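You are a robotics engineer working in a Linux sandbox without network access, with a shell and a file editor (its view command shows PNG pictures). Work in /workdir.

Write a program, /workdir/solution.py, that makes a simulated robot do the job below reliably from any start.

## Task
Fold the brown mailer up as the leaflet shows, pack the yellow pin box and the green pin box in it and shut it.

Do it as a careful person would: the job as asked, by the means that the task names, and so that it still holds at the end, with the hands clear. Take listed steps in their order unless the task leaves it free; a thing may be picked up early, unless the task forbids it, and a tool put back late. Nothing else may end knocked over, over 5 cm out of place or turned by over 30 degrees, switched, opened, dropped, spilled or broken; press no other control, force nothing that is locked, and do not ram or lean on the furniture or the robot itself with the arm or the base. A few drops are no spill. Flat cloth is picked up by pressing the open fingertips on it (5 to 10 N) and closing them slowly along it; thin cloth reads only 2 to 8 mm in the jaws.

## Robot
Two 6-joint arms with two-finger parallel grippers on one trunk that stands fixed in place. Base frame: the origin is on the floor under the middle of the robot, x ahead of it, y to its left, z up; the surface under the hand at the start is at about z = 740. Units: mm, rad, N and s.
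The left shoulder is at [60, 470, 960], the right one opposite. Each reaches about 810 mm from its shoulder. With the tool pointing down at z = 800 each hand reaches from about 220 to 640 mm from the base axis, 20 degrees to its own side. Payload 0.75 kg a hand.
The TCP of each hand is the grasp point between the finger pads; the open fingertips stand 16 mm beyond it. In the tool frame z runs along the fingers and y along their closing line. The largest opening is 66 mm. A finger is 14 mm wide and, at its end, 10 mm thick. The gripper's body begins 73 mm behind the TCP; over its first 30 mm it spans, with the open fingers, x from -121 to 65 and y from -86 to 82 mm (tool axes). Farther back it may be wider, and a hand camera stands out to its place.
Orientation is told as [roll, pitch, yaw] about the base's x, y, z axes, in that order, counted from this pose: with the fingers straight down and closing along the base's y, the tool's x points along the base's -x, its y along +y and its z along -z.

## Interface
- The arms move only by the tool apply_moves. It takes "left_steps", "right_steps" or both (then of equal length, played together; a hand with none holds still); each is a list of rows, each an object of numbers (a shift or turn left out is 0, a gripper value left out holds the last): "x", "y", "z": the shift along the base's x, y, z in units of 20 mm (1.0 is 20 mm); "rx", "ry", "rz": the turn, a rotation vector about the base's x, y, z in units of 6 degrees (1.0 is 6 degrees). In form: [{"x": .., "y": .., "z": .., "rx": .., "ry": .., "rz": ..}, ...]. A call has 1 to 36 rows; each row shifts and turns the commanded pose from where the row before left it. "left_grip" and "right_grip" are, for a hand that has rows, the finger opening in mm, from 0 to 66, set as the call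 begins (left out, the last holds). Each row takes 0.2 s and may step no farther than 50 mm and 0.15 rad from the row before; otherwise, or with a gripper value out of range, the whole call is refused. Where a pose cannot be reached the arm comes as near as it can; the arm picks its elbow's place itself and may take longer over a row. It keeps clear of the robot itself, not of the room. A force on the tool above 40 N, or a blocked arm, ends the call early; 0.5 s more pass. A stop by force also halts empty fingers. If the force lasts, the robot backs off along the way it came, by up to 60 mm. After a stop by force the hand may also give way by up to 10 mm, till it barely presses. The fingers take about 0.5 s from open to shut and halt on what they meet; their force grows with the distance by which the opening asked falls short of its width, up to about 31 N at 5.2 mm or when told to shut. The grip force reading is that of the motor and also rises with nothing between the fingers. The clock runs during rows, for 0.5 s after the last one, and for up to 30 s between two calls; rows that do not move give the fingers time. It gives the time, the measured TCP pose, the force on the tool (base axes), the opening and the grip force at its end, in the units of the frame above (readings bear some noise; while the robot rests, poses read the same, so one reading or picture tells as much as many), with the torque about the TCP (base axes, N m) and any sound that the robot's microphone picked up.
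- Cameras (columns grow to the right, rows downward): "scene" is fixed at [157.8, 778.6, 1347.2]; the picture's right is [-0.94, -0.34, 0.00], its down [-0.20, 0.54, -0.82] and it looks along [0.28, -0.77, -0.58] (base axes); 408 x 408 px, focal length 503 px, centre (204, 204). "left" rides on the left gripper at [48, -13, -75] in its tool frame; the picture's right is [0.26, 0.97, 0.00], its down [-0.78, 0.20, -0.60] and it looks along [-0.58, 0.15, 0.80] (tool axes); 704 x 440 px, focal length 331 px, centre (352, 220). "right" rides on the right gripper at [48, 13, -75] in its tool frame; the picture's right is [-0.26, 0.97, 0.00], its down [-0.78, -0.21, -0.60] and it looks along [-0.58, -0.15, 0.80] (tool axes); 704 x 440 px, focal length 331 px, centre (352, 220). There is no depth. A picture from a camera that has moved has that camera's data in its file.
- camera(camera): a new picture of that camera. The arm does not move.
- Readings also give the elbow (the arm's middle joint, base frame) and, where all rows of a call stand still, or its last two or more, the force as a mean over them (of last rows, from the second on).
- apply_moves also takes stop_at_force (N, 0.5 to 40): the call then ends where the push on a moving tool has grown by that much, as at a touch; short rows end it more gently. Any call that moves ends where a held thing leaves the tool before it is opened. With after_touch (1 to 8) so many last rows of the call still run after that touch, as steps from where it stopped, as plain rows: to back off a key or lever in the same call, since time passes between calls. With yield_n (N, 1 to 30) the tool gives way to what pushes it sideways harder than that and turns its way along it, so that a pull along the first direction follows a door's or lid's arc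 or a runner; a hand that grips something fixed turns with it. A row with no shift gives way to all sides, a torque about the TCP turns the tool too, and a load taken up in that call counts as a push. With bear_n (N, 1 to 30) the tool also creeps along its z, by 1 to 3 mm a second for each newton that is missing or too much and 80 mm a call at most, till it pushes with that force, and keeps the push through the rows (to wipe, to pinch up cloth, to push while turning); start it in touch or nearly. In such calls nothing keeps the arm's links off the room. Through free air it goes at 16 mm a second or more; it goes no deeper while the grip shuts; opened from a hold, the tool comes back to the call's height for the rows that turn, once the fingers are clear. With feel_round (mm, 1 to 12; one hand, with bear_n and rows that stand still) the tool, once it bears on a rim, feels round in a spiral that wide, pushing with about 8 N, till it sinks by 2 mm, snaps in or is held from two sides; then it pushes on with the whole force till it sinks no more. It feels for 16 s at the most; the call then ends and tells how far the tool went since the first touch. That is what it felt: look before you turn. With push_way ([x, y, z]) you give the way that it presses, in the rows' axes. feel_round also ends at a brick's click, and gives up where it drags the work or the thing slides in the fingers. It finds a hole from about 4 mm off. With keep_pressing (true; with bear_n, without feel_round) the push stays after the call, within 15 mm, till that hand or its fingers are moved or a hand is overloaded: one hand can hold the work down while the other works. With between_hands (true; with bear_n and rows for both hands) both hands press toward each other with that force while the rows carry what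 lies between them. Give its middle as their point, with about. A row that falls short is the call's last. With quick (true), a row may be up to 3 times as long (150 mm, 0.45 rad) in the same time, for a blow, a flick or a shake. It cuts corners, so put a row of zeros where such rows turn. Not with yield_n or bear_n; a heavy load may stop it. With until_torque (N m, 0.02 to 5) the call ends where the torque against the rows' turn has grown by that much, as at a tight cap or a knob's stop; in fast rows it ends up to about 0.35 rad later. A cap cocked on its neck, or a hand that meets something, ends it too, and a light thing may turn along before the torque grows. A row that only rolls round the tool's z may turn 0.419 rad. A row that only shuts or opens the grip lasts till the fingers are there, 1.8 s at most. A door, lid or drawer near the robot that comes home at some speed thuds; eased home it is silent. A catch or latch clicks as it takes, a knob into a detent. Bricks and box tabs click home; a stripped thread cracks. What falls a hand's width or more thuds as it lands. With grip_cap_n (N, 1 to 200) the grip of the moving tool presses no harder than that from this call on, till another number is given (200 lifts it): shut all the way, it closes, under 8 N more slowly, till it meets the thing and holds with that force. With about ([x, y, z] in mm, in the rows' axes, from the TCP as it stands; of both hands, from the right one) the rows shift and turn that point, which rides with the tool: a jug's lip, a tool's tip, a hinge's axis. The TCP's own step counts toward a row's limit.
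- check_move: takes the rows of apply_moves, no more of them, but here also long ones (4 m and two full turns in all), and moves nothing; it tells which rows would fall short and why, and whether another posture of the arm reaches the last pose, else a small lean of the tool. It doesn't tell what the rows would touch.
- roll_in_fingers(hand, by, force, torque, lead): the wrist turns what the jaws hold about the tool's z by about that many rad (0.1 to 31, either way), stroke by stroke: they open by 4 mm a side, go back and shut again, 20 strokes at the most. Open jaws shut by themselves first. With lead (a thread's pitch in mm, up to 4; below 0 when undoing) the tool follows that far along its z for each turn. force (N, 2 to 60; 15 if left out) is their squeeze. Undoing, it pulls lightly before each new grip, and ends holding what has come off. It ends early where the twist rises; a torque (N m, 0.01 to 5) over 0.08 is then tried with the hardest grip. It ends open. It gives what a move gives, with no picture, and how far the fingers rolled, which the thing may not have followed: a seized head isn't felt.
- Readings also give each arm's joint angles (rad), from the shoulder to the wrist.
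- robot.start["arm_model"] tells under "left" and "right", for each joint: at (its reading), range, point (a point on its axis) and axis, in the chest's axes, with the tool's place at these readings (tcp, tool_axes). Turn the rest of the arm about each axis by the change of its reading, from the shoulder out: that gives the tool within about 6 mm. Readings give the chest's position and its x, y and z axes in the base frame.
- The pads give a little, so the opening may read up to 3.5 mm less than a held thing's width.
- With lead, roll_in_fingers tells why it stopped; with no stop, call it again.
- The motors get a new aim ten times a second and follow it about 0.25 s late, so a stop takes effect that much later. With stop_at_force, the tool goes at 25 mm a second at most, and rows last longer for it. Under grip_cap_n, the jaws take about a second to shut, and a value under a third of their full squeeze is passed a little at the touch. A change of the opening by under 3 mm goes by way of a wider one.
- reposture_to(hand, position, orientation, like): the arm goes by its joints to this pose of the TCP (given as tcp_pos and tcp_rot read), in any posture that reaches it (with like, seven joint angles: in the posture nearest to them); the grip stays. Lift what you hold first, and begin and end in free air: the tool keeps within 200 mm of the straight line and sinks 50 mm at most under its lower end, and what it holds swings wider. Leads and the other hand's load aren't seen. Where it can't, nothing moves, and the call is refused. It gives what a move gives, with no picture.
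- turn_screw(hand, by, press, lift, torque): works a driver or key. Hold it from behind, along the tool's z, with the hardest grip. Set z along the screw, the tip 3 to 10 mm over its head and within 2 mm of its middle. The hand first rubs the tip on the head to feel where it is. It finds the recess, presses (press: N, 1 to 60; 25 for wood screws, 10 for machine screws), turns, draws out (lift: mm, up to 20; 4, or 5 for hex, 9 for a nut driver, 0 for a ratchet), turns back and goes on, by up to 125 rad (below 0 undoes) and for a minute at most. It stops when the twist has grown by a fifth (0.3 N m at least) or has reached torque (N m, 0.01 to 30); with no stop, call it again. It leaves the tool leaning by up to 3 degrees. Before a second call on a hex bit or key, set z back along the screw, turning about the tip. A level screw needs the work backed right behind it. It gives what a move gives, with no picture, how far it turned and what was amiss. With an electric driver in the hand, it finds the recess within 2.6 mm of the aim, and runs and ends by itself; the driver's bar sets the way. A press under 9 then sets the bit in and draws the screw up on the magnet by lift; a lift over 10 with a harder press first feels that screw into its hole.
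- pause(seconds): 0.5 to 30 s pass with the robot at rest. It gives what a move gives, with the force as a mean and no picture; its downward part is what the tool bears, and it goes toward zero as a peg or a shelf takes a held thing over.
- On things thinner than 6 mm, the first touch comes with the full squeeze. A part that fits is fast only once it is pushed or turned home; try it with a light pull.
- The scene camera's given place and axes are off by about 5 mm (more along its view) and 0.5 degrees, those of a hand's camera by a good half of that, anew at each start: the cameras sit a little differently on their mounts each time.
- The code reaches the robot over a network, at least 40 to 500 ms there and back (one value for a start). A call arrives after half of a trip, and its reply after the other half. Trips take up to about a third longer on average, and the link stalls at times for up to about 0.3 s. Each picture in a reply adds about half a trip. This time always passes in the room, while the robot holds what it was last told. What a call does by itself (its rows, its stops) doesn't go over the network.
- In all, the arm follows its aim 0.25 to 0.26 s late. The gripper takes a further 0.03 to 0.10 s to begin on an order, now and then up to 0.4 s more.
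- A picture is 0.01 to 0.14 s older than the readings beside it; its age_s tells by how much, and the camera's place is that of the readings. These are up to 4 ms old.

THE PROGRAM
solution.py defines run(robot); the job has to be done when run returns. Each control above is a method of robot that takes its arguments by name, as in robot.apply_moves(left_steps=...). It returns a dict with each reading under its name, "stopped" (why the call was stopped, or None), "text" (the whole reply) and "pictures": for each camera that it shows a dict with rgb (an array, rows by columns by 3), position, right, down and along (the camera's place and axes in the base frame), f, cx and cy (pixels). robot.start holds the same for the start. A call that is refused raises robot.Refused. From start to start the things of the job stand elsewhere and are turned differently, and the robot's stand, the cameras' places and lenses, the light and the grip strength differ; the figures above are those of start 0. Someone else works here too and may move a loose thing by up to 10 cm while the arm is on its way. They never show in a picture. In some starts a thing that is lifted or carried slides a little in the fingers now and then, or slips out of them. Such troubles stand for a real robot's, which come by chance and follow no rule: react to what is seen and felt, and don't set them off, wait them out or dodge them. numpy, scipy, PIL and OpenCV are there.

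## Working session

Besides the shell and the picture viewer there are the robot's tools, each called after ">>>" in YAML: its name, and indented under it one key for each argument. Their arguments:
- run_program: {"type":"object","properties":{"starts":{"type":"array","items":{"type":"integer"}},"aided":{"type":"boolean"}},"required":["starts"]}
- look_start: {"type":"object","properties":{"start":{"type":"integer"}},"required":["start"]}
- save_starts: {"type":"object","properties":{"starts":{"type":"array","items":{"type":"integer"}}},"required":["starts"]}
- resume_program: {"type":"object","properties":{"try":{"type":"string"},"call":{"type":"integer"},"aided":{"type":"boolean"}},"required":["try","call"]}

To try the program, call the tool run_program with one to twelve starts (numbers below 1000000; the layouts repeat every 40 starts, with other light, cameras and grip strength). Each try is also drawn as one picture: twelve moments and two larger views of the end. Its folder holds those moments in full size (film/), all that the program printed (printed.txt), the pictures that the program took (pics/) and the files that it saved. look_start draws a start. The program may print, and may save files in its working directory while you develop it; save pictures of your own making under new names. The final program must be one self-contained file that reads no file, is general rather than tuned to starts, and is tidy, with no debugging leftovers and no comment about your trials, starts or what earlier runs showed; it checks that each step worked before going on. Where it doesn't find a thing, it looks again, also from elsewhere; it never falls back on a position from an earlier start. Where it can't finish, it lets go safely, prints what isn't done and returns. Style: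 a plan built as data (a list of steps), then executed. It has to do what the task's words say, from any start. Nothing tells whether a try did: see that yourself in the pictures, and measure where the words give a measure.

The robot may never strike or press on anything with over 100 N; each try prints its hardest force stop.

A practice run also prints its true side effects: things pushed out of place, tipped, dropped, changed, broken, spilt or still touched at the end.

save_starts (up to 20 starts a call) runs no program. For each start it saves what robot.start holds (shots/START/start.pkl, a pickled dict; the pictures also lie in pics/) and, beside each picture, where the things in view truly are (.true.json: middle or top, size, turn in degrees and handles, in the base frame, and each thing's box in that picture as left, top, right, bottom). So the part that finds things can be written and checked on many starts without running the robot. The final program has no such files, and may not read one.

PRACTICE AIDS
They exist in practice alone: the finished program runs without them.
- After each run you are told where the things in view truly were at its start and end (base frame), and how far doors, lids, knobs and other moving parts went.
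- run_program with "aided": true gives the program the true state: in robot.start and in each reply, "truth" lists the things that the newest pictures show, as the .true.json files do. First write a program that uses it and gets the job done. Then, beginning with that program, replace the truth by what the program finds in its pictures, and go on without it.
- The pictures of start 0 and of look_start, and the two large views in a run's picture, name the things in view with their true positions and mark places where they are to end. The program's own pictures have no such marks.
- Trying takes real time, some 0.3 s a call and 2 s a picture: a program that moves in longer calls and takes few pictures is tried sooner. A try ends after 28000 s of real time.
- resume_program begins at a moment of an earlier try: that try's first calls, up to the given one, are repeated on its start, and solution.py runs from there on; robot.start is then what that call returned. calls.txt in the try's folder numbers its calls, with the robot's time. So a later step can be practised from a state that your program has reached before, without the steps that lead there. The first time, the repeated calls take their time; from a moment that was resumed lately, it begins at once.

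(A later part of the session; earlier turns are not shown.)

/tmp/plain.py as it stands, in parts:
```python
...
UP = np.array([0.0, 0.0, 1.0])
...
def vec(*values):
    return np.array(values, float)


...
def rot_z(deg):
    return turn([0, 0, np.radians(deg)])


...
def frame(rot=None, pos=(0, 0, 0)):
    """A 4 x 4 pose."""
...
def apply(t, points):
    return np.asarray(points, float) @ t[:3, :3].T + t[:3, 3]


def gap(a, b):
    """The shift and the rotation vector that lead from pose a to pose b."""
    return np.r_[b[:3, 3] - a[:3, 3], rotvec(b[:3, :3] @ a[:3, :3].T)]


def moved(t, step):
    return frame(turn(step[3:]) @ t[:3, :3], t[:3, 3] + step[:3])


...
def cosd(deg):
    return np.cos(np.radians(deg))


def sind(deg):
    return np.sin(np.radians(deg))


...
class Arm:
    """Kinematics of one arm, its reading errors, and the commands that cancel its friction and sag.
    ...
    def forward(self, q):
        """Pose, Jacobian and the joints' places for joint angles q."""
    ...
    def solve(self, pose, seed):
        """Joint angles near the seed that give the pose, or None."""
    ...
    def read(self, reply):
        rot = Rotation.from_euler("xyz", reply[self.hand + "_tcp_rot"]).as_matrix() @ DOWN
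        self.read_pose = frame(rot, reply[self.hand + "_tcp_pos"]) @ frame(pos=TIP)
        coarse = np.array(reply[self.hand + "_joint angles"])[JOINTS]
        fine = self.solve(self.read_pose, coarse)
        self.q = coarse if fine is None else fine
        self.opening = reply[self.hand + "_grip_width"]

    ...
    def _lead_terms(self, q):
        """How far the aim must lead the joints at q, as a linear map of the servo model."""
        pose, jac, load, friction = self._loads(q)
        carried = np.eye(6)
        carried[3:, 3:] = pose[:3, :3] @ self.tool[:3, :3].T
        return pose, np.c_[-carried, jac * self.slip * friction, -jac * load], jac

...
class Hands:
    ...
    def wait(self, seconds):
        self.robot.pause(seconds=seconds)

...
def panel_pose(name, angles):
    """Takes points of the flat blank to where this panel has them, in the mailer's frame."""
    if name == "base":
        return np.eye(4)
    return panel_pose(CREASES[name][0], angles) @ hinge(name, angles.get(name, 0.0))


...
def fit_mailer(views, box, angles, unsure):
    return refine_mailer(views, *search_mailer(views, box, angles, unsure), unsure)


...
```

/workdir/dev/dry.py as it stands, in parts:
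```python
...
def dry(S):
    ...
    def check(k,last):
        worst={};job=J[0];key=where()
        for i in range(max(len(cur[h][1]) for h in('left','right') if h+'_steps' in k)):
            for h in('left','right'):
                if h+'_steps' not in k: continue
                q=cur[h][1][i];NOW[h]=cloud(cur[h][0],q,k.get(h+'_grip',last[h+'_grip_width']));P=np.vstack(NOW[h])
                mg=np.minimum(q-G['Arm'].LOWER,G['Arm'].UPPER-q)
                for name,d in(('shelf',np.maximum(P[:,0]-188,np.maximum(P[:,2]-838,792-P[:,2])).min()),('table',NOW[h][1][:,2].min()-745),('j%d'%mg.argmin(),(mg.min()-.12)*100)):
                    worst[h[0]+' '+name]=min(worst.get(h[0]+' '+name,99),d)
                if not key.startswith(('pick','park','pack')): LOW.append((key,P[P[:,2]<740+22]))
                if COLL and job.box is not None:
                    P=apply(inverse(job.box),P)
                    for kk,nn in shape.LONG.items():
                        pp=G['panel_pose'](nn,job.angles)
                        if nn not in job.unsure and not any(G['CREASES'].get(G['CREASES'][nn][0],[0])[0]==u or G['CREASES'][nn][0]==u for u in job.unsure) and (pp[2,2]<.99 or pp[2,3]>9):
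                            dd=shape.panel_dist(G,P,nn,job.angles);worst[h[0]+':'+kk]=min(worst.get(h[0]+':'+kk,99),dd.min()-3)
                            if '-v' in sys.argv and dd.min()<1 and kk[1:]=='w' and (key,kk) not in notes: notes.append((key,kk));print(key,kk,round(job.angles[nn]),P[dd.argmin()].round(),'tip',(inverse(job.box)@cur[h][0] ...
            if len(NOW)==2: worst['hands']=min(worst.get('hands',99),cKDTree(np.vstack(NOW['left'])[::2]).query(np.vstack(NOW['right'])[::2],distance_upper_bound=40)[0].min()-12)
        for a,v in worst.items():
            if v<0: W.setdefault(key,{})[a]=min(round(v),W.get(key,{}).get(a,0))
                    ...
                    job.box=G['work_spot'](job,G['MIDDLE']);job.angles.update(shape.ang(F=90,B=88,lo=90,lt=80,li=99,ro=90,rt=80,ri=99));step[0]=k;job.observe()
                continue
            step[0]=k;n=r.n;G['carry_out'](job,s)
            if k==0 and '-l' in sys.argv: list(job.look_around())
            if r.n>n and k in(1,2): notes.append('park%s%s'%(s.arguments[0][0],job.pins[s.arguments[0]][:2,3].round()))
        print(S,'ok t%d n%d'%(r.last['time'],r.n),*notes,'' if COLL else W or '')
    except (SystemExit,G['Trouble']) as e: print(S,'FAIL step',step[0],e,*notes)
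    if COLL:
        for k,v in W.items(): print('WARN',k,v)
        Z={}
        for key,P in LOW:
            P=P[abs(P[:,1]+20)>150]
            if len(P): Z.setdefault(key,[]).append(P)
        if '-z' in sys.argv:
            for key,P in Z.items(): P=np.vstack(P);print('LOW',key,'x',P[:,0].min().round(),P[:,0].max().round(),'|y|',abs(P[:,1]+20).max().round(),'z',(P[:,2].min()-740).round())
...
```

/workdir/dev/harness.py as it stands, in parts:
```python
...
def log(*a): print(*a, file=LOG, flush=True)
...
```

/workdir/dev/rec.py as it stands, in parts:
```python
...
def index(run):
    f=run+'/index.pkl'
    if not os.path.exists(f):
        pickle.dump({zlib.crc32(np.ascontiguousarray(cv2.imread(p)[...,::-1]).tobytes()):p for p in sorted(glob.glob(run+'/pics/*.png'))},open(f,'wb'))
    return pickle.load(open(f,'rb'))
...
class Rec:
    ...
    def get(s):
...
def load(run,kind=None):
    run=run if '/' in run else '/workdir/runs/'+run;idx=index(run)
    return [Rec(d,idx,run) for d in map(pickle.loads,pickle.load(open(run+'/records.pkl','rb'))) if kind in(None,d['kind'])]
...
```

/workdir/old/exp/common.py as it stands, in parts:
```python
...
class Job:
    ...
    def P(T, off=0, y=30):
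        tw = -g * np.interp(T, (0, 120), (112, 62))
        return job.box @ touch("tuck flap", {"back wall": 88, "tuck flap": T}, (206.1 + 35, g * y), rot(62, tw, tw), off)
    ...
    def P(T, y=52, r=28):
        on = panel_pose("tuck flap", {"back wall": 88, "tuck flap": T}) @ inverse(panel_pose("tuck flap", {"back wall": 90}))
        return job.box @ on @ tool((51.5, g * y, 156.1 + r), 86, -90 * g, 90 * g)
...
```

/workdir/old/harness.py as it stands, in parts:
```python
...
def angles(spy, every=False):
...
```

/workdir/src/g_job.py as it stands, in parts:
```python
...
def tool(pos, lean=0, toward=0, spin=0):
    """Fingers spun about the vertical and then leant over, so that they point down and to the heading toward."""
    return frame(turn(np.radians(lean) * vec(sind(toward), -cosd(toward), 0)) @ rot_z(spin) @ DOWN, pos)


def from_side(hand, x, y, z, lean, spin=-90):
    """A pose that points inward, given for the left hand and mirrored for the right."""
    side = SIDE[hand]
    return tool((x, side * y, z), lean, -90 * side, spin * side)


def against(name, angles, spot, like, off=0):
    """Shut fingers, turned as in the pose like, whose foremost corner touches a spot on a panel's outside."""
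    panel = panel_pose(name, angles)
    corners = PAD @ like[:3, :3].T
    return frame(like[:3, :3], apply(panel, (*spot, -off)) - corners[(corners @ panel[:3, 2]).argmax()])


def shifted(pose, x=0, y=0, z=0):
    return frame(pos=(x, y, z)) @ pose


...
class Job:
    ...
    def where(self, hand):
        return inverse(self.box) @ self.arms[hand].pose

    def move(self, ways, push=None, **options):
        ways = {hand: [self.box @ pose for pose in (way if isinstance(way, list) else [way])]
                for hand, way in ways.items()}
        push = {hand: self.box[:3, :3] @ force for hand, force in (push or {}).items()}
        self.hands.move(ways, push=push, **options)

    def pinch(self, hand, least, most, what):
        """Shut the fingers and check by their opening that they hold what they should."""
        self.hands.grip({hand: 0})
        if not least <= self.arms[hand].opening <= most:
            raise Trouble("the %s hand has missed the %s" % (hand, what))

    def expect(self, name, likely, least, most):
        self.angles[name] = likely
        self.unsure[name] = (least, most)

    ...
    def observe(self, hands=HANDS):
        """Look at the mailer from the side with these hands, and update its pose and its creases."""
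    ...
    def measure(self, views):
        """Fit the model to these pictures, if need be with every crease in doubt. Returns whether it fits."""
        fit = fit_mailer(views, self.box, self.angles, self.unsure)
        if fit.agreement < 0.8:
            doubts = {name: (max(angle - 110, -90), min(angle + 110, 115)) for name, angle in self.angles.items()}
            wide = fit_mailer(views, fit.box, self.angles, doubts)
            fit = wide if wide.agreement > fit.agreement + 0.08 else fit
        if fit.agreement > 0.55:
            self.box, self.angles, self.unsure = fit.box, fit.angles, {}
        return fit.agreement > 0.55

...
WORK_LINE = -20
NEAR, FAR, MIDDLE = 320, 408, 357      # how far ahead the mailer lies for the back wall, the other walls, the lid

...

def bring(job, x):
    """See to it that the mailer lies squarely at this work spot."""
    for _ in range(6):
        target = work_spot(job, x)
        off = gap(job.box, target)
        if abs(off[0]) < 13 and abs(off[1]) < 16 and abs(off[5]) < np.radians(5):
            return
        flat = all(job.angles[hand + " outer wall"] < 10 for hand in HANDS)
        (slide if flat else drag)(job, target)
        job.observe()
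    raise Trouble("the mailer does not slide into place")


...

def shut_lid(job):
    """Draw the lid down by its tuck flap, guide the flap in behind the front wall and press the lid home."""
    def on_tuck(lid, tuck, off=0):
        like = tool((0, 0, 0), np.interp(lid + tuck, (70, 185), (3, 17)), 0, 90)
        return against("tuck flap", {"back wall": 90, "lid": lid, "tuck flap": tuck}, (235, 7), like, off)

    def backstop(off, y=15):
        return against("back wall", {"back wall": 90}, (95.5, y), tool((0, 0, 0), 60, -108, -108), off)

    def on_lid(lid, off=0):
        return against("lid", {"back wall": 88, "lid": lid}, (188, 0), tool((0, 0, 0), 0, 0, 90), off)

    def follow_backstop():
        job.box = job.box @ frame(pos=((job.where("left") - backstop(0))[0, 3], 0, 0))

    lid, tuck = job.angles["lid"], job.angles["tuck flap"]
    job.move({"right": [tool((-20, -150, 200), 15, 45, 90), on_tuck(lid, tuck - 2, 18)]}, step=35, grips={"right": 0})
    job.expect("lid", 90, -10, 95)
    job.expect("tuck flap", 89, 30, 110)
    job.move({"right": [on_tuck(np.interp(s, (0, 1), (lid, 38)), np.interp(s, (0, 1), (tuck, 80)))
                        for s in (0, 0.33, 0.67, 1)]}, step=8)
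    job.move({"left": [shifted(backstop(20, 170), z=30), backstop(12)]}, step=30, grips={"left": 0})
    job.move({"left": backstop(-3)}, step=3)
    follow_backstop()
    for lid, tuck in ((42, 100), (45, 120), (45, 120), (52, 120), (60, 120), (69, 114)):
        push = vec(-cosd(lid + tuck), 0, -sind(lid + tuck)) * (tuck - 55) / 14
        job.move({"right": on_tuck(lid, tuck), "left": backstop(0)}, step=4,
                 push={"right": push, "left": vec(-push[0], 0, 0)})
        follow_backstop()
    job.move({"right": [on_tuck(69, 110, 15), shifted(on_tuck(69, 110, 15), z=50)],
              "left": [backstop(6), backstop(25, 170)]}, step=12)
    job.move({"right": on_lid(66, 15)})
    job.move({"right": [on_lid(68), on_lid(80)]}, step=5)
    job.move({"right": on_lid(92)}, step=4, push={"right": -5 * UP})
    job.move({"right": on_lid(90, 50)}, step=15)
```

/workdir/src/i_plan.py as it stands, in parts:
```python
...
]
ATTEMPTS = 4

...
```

```bash
cd /workdir && cat > dev/lg.sh <<'E'
# lg.sh run from to [width]
awk -F'[# ]' -v a=$2 -v b=$3 '$2>=a && $2<=b' runs/$1/log.txt | sed -E 's/\??(lfe|rfe|lbe|rbe)=(8[89]|9[0-3]) //g;s/\??[lr]o=(89|90) //g;s/\??[lr]t=(79|80) //g;s/\??[lr]i=(99|100) //g' | cut -c1-${4:-170}
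E
bash dev/lg.sh 061_start11 350 392; echo; bash dev/lg.sh 061_start24 288 297;  bash dev/lg.sh 061_start24 308 314; bash dev/lg.sh 061_start5 61 64
```

```text
#350 hold_front:1077 L(-51,47,38) e(1,-1,-0) F(-7,10,6) w34 | F=90 B=87 ?T=57 lw=101 rw=-6 M=(357,-17,741)/-2/0
#351 hold_front:1078 L(-51,47,37) e(1,-1,-1) F(-7,8,6) w2 | F=90 B=87 ?T=57 lw=100 rw=-6 M=(359,-18,742)/-2/0
#352 hold_front:1080 L(-50,46,37) e(1,-2,-1) F(9,-7,8) w2 | F=90 B=87 ?T=57 lw=100 rw=-6 M=(359,-18,742)/-2/0
#353 fit err (0.1,0.6) 0.1 q0.90 
#354 bend_wing:1393 R(98,-159,111) e(-2,1,0) F(-13,-4,4) w44 | F=90 B=87 ?T=57 lw=100 rw=-6 M=(359,-18,742)/-2/0
#355 bend_wing:1394 R(101,-109,97) e(1,1,1) F(-12,-7,5) w44 | F=90 B=87 ?T=57 lw=100 rw=-6 M=(359,-18,742)/-2/0
#356 bend_wing:1396 R(53,-63,106) e(0,-1,-2) F(-14,-9,5) w44 | F=89 ?B=87 L=-4 T=57 ?lw=100 rw=137 M=(360,-17,742)/-1/0
#357 bend_wing:1397 R(53,-62,106) e(0,0,-2) F(-4,-7,6) w5 | F=89 ?B=87 L=5 T=57 ?lw=100 rw=172 M=(360,-17,741)/-1/0
#359 bend_wing:1399 R(54,-61,107) e(1,1,-1) F(-6,-5,2) w44 | F=89 ?B=87 T=57 ?lw=100 rw=134 M=(360,-17,741)/-1/0
#360 bend_wing:1400 R(54,-174,148) e(1,1,2) F(13,5,-7) w44 | F=89 B=86 ?T=57 lw=100 rw=101 M=(360,-17,741)/-1/0
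#361 let_front_go:1086 L(-57,53,30) e(-3,4,-8) F(-2,2,3) w25 | F=89 B=86 ?T=57 lw=100 rw=101 M=(360,-17,741)/-1/0
#362 let_front_go:1087 L(-46,141,119) e(-1,1,-1) F(8,-8,-6) w25 | ?F=89 ?B=86 T=57 lw=100 rw=100 M=(358,-15,741)/-2/0
#363 observe:944 L(-27,211,139) e(-1,-3,-1) F(11,-7,-4) w66 R(-12,-216,139) e(2,0,-1) F(13,4,-5) w66 | ?F=89 ?B=86 ?T=57 lw=100 rw=100 M=(358,-15,741)/-2/0
#365 fit err (-0.0,1.5) 0.3 q0.96 
#366 shut_lid:1421 R(46,0,190) e(-2,0,1) F(-18,-25,-6) w0 | ?F=89 B=86 T=57 lw=100 rw=100 M=(358,-15,741)/-2/0
#367 shut_lid:1424 R(-44,13,122) e(2,-1,1) F(1,0,10) w0 | F=89 B=91 L=32 T=97 lw=100 rw=100 M=(353,-6,741)/-2/0
#368 shut_lid:1426 L(74,16,38) e(-1,1,-1) F(-14,10,6) w0 | F=89 B=91 L=33 T=97 lw=100 rw=100 M=(353,-5,741)/-2/0
#369 shut_lid:1427 L(61,15,40) e(1,0,1) F(17,-10,-10) w0 | F=89 B=91 L=33 T=97 lw=100 rw=100 M=(353,-5,741)/-2/0
#370 shut_lid:1431 L(61,15,39) e(-2,0,-0) F(-4,3,6) w0 R(-44,4,112) e(0,4,5) F(8,22,2) w0 | F=89 B=91 L=39 T=98 lw=100 rw=100 M=(358,-12,741)/1/0
#371 shut_lid:1431 L(63,16,39) e(0,0,-0) F(15,-8,-11) w0 R(-37,2,99) e(0,2,2) F(-3,2,8) w0 | F=89 B=91 L=43 T=115 lw=100 rw=100 M=(358,-14,741)/2/0
#372 shut_lid:1431 L(63,16,40) e(0,0,0) F(18,-8,-10) w0 R(-38,0,96) e(-1,0,-1) F(-1,7,6) w0 | F=89 B=91 L=45 T=116 lw=100 rw=100 M=(359,-15,741)/3/0
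#373 shut_lid:1431 L(63,16,40) e(0,0,0) F(6,0,0) w0 R(-40,0,89) e(2,0,2) F(0,4,8) w0 | F=89 B=91 L=50 T=117 lw=100 rw=100 M=(359,-15,741)/3/0
#374 shut_lid:1431 L(63,16,39) e(0,0,-0) F(-4,4,8) w0 R(-44,-1,76) e(2,-1,1) F(-2,4,8) w0 | F=89 B=91 L=58 T=117 lw=100 rw=100 M=(359,-15,741)/3/0
#375 shut_lid:1431 L(63,16,39) e(0,0,-0) F(-11,10,9) w0 R(-48,-1,61) e(2,-1,1) F(0,4,8) w0 | F=89 B=91 L=67 T=113 lw=100 rw=100 M=(359,-15,741)/3/0
#376 shut_lid:1434 L(90,171,40) e(2,1,1) F(15,-6,-10) w0 R(-70,3,113) e(-2,3,2) F(0,-3,-9) w0 | F=88 ?B=91 L=34 T=68 lw=100 rw=100 M=(359,-15,741)/3/0
#377 shut_lid:1436 R(-5,-7,107) e(-2,0,0) F(-14,-19,-0) w0 | F=88 ?B=91 L=29 T=72 lw=100 rw=100 M=(406,-22,742)/2/0
#378 shut_lid:1437 R(-18,-7,74) e(-1,0,-1) F(3,4,6) w0 | F=88 ?B=91 L=43 T=83 lw=100 rw=100 M=(407,-22,741)/1/0
#379 shut_lid:1438 R(-20,-7,56) e(-1,0,-2) F(2,4,7) w0 | F=88 ?B=91 L=52 T=86 lw=100 rw=100 M=(412,-22,741)/0/0
#380 shut_lid:1439 R(-14,-6,112) e(3,1,2) F(-2,-1,-9) w0 | F=88 ?B=91 L=34 T=68 lw=100 rw=100 M=(412,-22,741)/0/0
#381 observe:944 L(-27,215,139) e(-1,1,-1) F(11,-3,-3) w66 R(-16,-215,139) e(-2,1,-1) F(12,6,-6) w66 | ?F=88 ?B=91 ?L=34 T=68 lw=100 rw=100 M=(431,-28,741)/3/0
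#383 fit err (0.5,1.2) 0.4 q1.00 
#384 hold_front:1076 L(-52,58,65) e(0,0,3) F(-8,10,6) w34 | F=88 B=91 L=36 T=68 lw=109 rw=100 M=(441,-36,741)/0/0
#385 hold_front:1077 L(-48,46,43) e(4,-2,5) F(-8,11,9) w34 | F=82 B=90 L=45 T=66 lw=110 rw=100 M=(452,-43,741)/-2/0
#386 hold_front:1077 L(-48,46,42) e(3,-2,4) F(6,-7,6) w34 | F=82 B=90 L=46 T=65 lw=110 rw=100 M=(452,-44,741)/-2/0
#387 hold_front:1077 L(-50,48,40) e(2,0,2) F(-3,4,5) w34 | F=82 B=90 L=47 T=65 lw=109 rw=100 M=(449,-43,741)/-3/0
#388 hold_front:1077 L(-50,47,40) e(1,-1,2) F(2,-2,6) w34 | F=82 B=89 L=47 T=65 lw=109 rw=100 M=(449,-44,741)/-3/0
#389 hold_front:1078 L(-50,47,40) e(1,-1,2) F(0,1,6) w3 | F=84 B=88 L=48 T=65 lw=111 rw=100 M=(436,-42,741)/0/0
#390 observe:944 R(-46,-214,140) e(-2,-2,0) F(-13,-1,0) w66 | F=85 B=88 L=48 T=65 lw=111 rw=100 M=(436,-42,741)/0/0
#392 get_clear:1665 L(-54,62,40) e(-1,-1,2) F(4,-2,6) w27 R(-35,-200,141) e(1,-3,1) F(-12,-2,2) w66 | F=84 B=88 L=49 T=65 lw=111 rw=100 M=(444,-43,741)/-1/0

#288 fit err (-1.1,-0.6) -0.4 q0.93 
#289 pick:1494 L(-42,261,75) e(-1,-1,0) F(1,-2,6) w66 | ?F=90 ?B=91 ?L=-2 lw=-5 rw=3 M=(360,-20,741)/1/0
#290 yellow pin err (0,1) 1
#291 pick:1500 L(-42,262,26) e(-1,0,0) F(1,-2,6) w66 | ?F=90 ?B=91 ?L=-2 lw=-5 rw=3 M=(360,-20,741)/1/0
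#292 pick:1501 L(-42,262,5) e(-1,0,0) F(4,-3,6) w66 | ?F=90 ?B=91 ?L=-2 lw=-5 rw=3 M=(360,-20,741)/1/0
#293 pick:1503 L(-42,262,4) e(-1,0,-0) F(8,-5,13) w47 | ?F=90 ?B=91 ?L=-2 lw=-5 rw=3 M=(360,-20,741)/1/0
#294 STOP stopped in row 8 (left hand): the held thing left the tool; the comman
#294 pack:1565 L(-39,288,48) e(0,0,0) F(7,-5,1) w0 | ?F=90 ?B=91 ?L=-2 lw=-5 rw=3 M=(360,-20,741)/1/0
#295 pack:1565 L(-42,291,48) e(-1,1,0) F(11,-11,-8) w0 | ?F=90 ?B=91 ?L=-2 lw=-5 rw=3 M=(360,-20,741)/1/0
#296 pack:1565 L(-26,160,47) e(-1,0,-1) F(-7,12,2) w0 | F=90 B=91 ?L=-2 lw=-5 rw=3 M=(360,-20,741)/1/0
#297 get_clear:1665 L(-27,160,47) e(-2,0,-1) F(-7,12,2) w24 R(-19,-216,141) e(1,-1,1) F(2,1,-1) w66 | F=90 B=91 ?L=-2 lw=-5 rw=3 M=(360,-20,741)/1/0
#308 yellow pin err (-1,1) 1
#309 pick:1500 L(-38,265,26) e(-1,2,0) F(2,-4,6) w66 | ?F=90 B=91 L=-2 lw=-5 rw=3 M=(360,-20,741)/1/0
#310 pick:1500 L(-37,265,25) e(0,1,-1) F(-10,9,4) w66 | ?F=90 B=91 L=-2 lw=-5 rw=3 M=(360,-20,741)/1/0
#311 pick:1500 L(-37,263,28) e(0,0,2) F(-1,1,-10) w66 | ?F=90 B=91 L=-2 lw=-5 rw=3 M=(360,-20,741)/1/0
#312 pick:1500 L(-38,264,26) e(-1,0,-0) F(2,-3,6) w66 | ?F=90 B=91 L=-2 lw=-5 rw=3 M=(360,-20,741)/1/0
#313 pick:1501 L(-37,263,4) e(0,-1,-1) F(-9,8,6) w66 | ?F=90 B=91 L=-2 lw=-5 rw=3 M=(360,-20,741)/1/0
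#314 pick:1503 L(-37,262,3) e(1,-2,-2) F(-10,7,4) w0 | ?F=90 B=91 L=-2 lw=-5 rw=3 M=(360,-20,741)/1/0
#61 fit err (0.8,-0.6) 0.0 q0.97 
#62 press_down:1053 L(-41,85,15) e(-1,1,-0) F(-6,9,7) w50 | ?rw=26 M=(319,-27,742)/3/0
#63 press_down:1054 L(-41,84,10) e(-1,0,1) F(-5,8,9) w50 | ?rw=26 M=(319,-27,741)/3/0
#64 press_down:1055 L(-41,83,10) e(0,0,0) F(0,2,11) w50 | ?rw=26 M=(319,-27,741)/3/0
```

```bash
cd /workdir && cat > /tmp/t.py <<'E'
exec(open('dev/rec.py').read())
for r in load('061_start24','pin'):
    if 285<r.n<335: print(r.n,r.name,[v['name'] for v in r.states],r.truth['yellow pin box']['centre'],r.truth['yellow pin box']['yaw'],'yellow pin box' in r.fresh)
r=[r for r in load('061_start5','mailer') if r.n>60][0];a=r.get()[0].arm;arms={}
for h,d in r.arms.items(): x=arms[h]=Arm.__new__(Arm);x.__dict__.update(d)
a=arms['left'];np.set_printoptions(precision=2)
for bx,by,hd in((319,-27,3),(307,-36,-5),(307,-36,5),(307,-4,5),(320,-20,0),(333,-20,0)):
    b=frame(rot_z(hd),(bx,by,741));q=a.solve(b@from_side('left',-40,84,8.5,52),a.q+a.offset)-a.offset
    a.goal=q;a.push=vec(0,0,-19);a.slip=np.clip(a.push@a.forward(q)[1][:3]/200,-1,1)
    pose,terms,jac=a._lead_terms(q);aim=moved(pose,terms@a.servo+jac@(a.push@jac[:3]/a.STIFFNESS));q2=a.solve(aim,q)
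    print(bx,by,hd,q,q2,gap(pose,aim)[:3],np.degrees(gap(pose,aim)[3:]))
print(st if 0 else pickle.load(open('shots/5/start.pkl','rb'))['arm_model']['left']['range'])
E
python /tmp/t.py; grep -n "out of reach" -r runs/061_start5/printed.txt runs/061_start5/calls.txt | head -3; sed -n 62,66p runs/061_start5/calls.txt | cut -c1-300
```

```text
290 yellow ['left'] [317.0, 240.0, 748.0] -1.0 True
306 yellow ['scene', 'left', 'right'] [321.0, 242.0, 748.0] -2.0 True
308 yellow ['left'] [321.0, 242.0, 748.0] -2.0 True
324 yellow ['scene', 'left', 'right'] [261.0, 276.0, 748.0] -2.0 True
326 yellow ['left'] [261.0, 276.0, 748.0] -2.0 True
319 -27 3 [ 0.89  0.64  2.19  2.23  0.65 -2.8 ] [ 0.9   0.7   2.2   2.3   0.64 -2.87] [ -7.92  11.73 -28.85] [3.32 0.16 0.47]
307 -36 -5 [ 0.84  0.66  2.12  1.96  0.68 -2.68] [ 0.85  0.71  2.13  2.02  0.65 -2.75] [ -7.72  11.21 -28.15] [ 3.05 -0.17  0.33]
307 -36 5 [ 0.96  0.63  2.21  2.37  0.64 -2.85] [ 0.97  0.69  2.21  2.44  0.62 -2.92] [ -7.48  12.44 -29.52] [3.49 0.17 0.54]
307 -4 5 [ 0.89  0.61  2.3   2.35  0.7  -2.9 ] [ 0.91  0.67  2.31  2.42  0.69 -2.97] [ -7.8   11.47 -27.51] [3.29 0.28 0.56]
320 -20 0 [ 0.83  0.64  2.18  2.1   0.68 -2.76] [ 0.85  0.7   2.19  2.16  0.66 -2.83] [ -8.05  11.12 -28.01] [3.14 0.07 0.41]
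333 -20 0 [ 0.81  0.65  2.15  2.04  0.67 -2.72] [ 0.82  0.71  2.16  2.1   0.65 -2.79] [ -8.26  10.95 -28.25] [3.12 0.08 0.37]
[[-3.05433, 3.05433], [-1.81514, 1.22173], [0.0, 0.0], [0.03491, 3.10669], [-3.05433, 3.05433], [-1.8326, 2.19911], [-3.05433, 3.05433]]
62 96.8 s apply_moves
63 98.1 s apply_moves
64 98.9 s apply_moves
65 99.9 s apply_moves
66 101.4 s apply_moves
```

```bash
cd /workdir && python - <<'E'
s=open('src/g_job.py').read()
s=s.replace("NEAR, FAR, MIDDLE = 320, 408, 357","NEAR, FAR, MIDDLE = 332, 408, 357")
a=s.index("            doubts = {name:");b=s.index("        if fit.agreement > 0.55:")
s=s[:a]+'''            fit = max([fit] + [fit_mailer(views, self.box, self.angles, {name: (-10, 110), **self.unsure})
                               for name in ("back wall", "lid", "tuck flap", "front wall")],
                      key=lambda other: other.agreement + 0.05 * (other is fit))
'''+s[b:]
s=s.replace("if need be with every crease in doubt","if need be with more creases in doubt")
s=s.replace('''def bring(job, x):
    """See to it that the mailer lies squarely at this work spot."""
''','''def bring(job, x):
    """See to it that the mailer lies squarely at this work spot."""
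    slack = vec(13, 16, np.radians(5)) * (3.5 if job.angles["lid"] > 15 else 1)     # a lowered lid leaves no hold
''').replace("        if abs(off[0]) < 13 and abs(off[1]) < 16 and abs(off[5]) < np.radians(5):","        if (abs(off[[0, 1, 5]]) < slack).all():")
a=s.index("def shut_lid")
s=s[:a]+'''def shut_lid(job):
    """Draw the lid down with one finger on its tuck flap, which it guides in behind the front wall; the other finger
    then comes to bear on the lid and presses it home."""
    def finger_on(name, lid, tuck, x, lean, finger, off):
        """The nearer (-1) or the farther (1) fingertip touches a panel's outside."""
        spot = apply(panel_pose(name, {"back wall": 90, "lid": lid, "tuck flap": tuck}), (x, 7, -off))
        return tool(spot, lean, 0, 90) @ frame(pos=(0, 22 * finger, 0))

    def on_tuck(lid, tuck, off=0):
        return finger_on("tuck flap", lid, tuck, 235, np.interp(lid + tuck, (70, 185), (3, 17)), -1, off)

    def on_lid(lid, x, off=0):
        return finger_on("lid", lid, 0, x, np.interp(lid, (70, 92), (17, 4)), 1, off)

    def backstop(off, y=15):
        return against("back wall", {"back wall": 90}, (95.5, y), tool((0, 0, 0), 60, -108, -108), off)

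    def follow_backstop():
        job.box = job.box @ frame(pos=((job.where("left") - backstop(0))[0, 3], 0, 0))

    lid, tuck = job.angles["lid"], job.angles["tuck flap"]
    over = on_tuck(lid, tuck, 18)
    job.move({"right": [tool((-20, -150, 200), 15, 45, 90), shifted(over, z=15), over]}, step=35, grips={"right": 44})
    job.expect("lid", 90, -10, 95)
    job.expect("tuck flap", 89, 30, 110)
    job.move({"right": [on_tuck(np.interp(s, (0, 1), (lid, 38)), np.interp(s, (0, 1), (tuck, 80)))
                        for s in (0, 0.33, 0.67, 1)]}, step=8)
    job.move({"left": [shifted(backstop(20, 170), z=30), backstop(12)]}, step=30, grips={"left": 0})
    job.move({"left": backstop(-3)}, step=3)
    follow_backstop()
    for lid, tuck in ((42, 100), (45, 120), (45, 120), (52, 120), (60, 120), (69, 114)):
        push = vec(-cosd(lid + tuck), 0, -sind(lid + tuck)) * (tuck - 55) / 14
        job.move({"right": on_tuck(lid, tuck), "left": backstop(0)}, step=4,
                 push={"right": push, "left": vec(-push[0], 0, 0)})
        follow_backstop()
    job.move({"right": [on_lid(71, 174), on_lid(73, 184), on_lid(82, 186)]}, step=3, push={"right": -2 * UP})
    job.move({"right": on_lid(92, 186)}, step=3, push={"right": -6 * UP})
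    job.hands.wait(5)
    job.move({"right": on_lid(90, 186, 50), "left": [backstop(8), backstop(25, 170)]}, step=12)
'''
open('src/g_job.py','w').write(s)
s=open('src/i_plan.py').read()
s=s.replace("ATTEMPTS = 4","ATTEMPTS = 6")
open('src/i_plan.py','w').write(s)
s=open('dev/dry.py').read()
s=s.replace("    def pinch(","""    if os.environ.get('OFF'):
        def bring(job,x): job.box=G['slid'](G['work_spot'](job,x),*map(float,os.environ['OFF'].split(',')));job.observe()
        G['bring']=bring
    def pinch(""",1)
s=s.replace("for k,v in W.items(): print('WARN',k,v)","""for k,v in W.items():
            if os.environ.get('OFF'): v={a:b for a,b in v.items() if ':' not in a}
            if v: print('WARN',k,v)""").replace("792-P[:,2])).min())","792-P[:,2])).min()-8)")
open('dev/dry.py','w').write(s)
E
cat > /tmp/t.py <<'E'
exec(open('dev/pre.py').read())
def finger_on(name, lid, tuck, x, lean, finger, off=0):
    spot = apply(panel_pose(name, {"back wall": 90, "lid": lid, "tuck flap": tuck}), (x, 7, -off))
    return tool(spot, lean, 0, 90) @ frame(pos=(0, 22 * finger, 0))
def show(n,T): print(n,T[:3,3],apply(T,[(0,22,0),(0,-22,0)]).ravel())
for l,t in((0,57),(38,80),(45,120),(60,120),(69,114)): show((l,t),finger_on('tuck flap',l,t,235,np.interp(l+t,(70,185),(3,17)),-1))
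for l,x in((69,166),(71,174),(73,184),(82,186),(92,186)): show((l,x),finger_on('lid',l,0,x,np.interp(l,(70,92),(17,4)),1))
E
python /tmp/t.py
```

```text
(0, 57) [ 50.05   7.   174.25] [ 28.08   7.   173.1   72.02   7.   175.4 ]
(38, 80) [-14.43   7.   126.08] [-36.16   7.   122.7    7.31   7.   129.46]
(45, 120) [ -6.71   7.   104.87] [-28.     7.    99.34  14.59   7.   110.41]
(60, 120) [-15.32   7.    83.51] [-36.43   7.    77.3    5.78   7.    89.72]
(69, 114) [-20.59   7.    69.47] [-41.66   7.    63.13   0.47   7.    75.81]
(69, 166) [-24.74   7.    72.66] [-45.77   7.    66.23  -3.7    7.    79.09]
(71, 174) [-33.13   7.    73.54] [-54.23   7.    67.33 -12.02   7.    79.76]
(73, 184) [-43.59   7.    74.67] [-64.82   7.    68.9  -22.37   7.    80.45]
(82, 186) [-48.89   7.    65.09] [-70.56   7.    61.31 -27.22   7.    68.88]
(92, 186) [-50.15   7.    53.48] [-72.1    7.    51.95 -28.2    7.    55.02]
```

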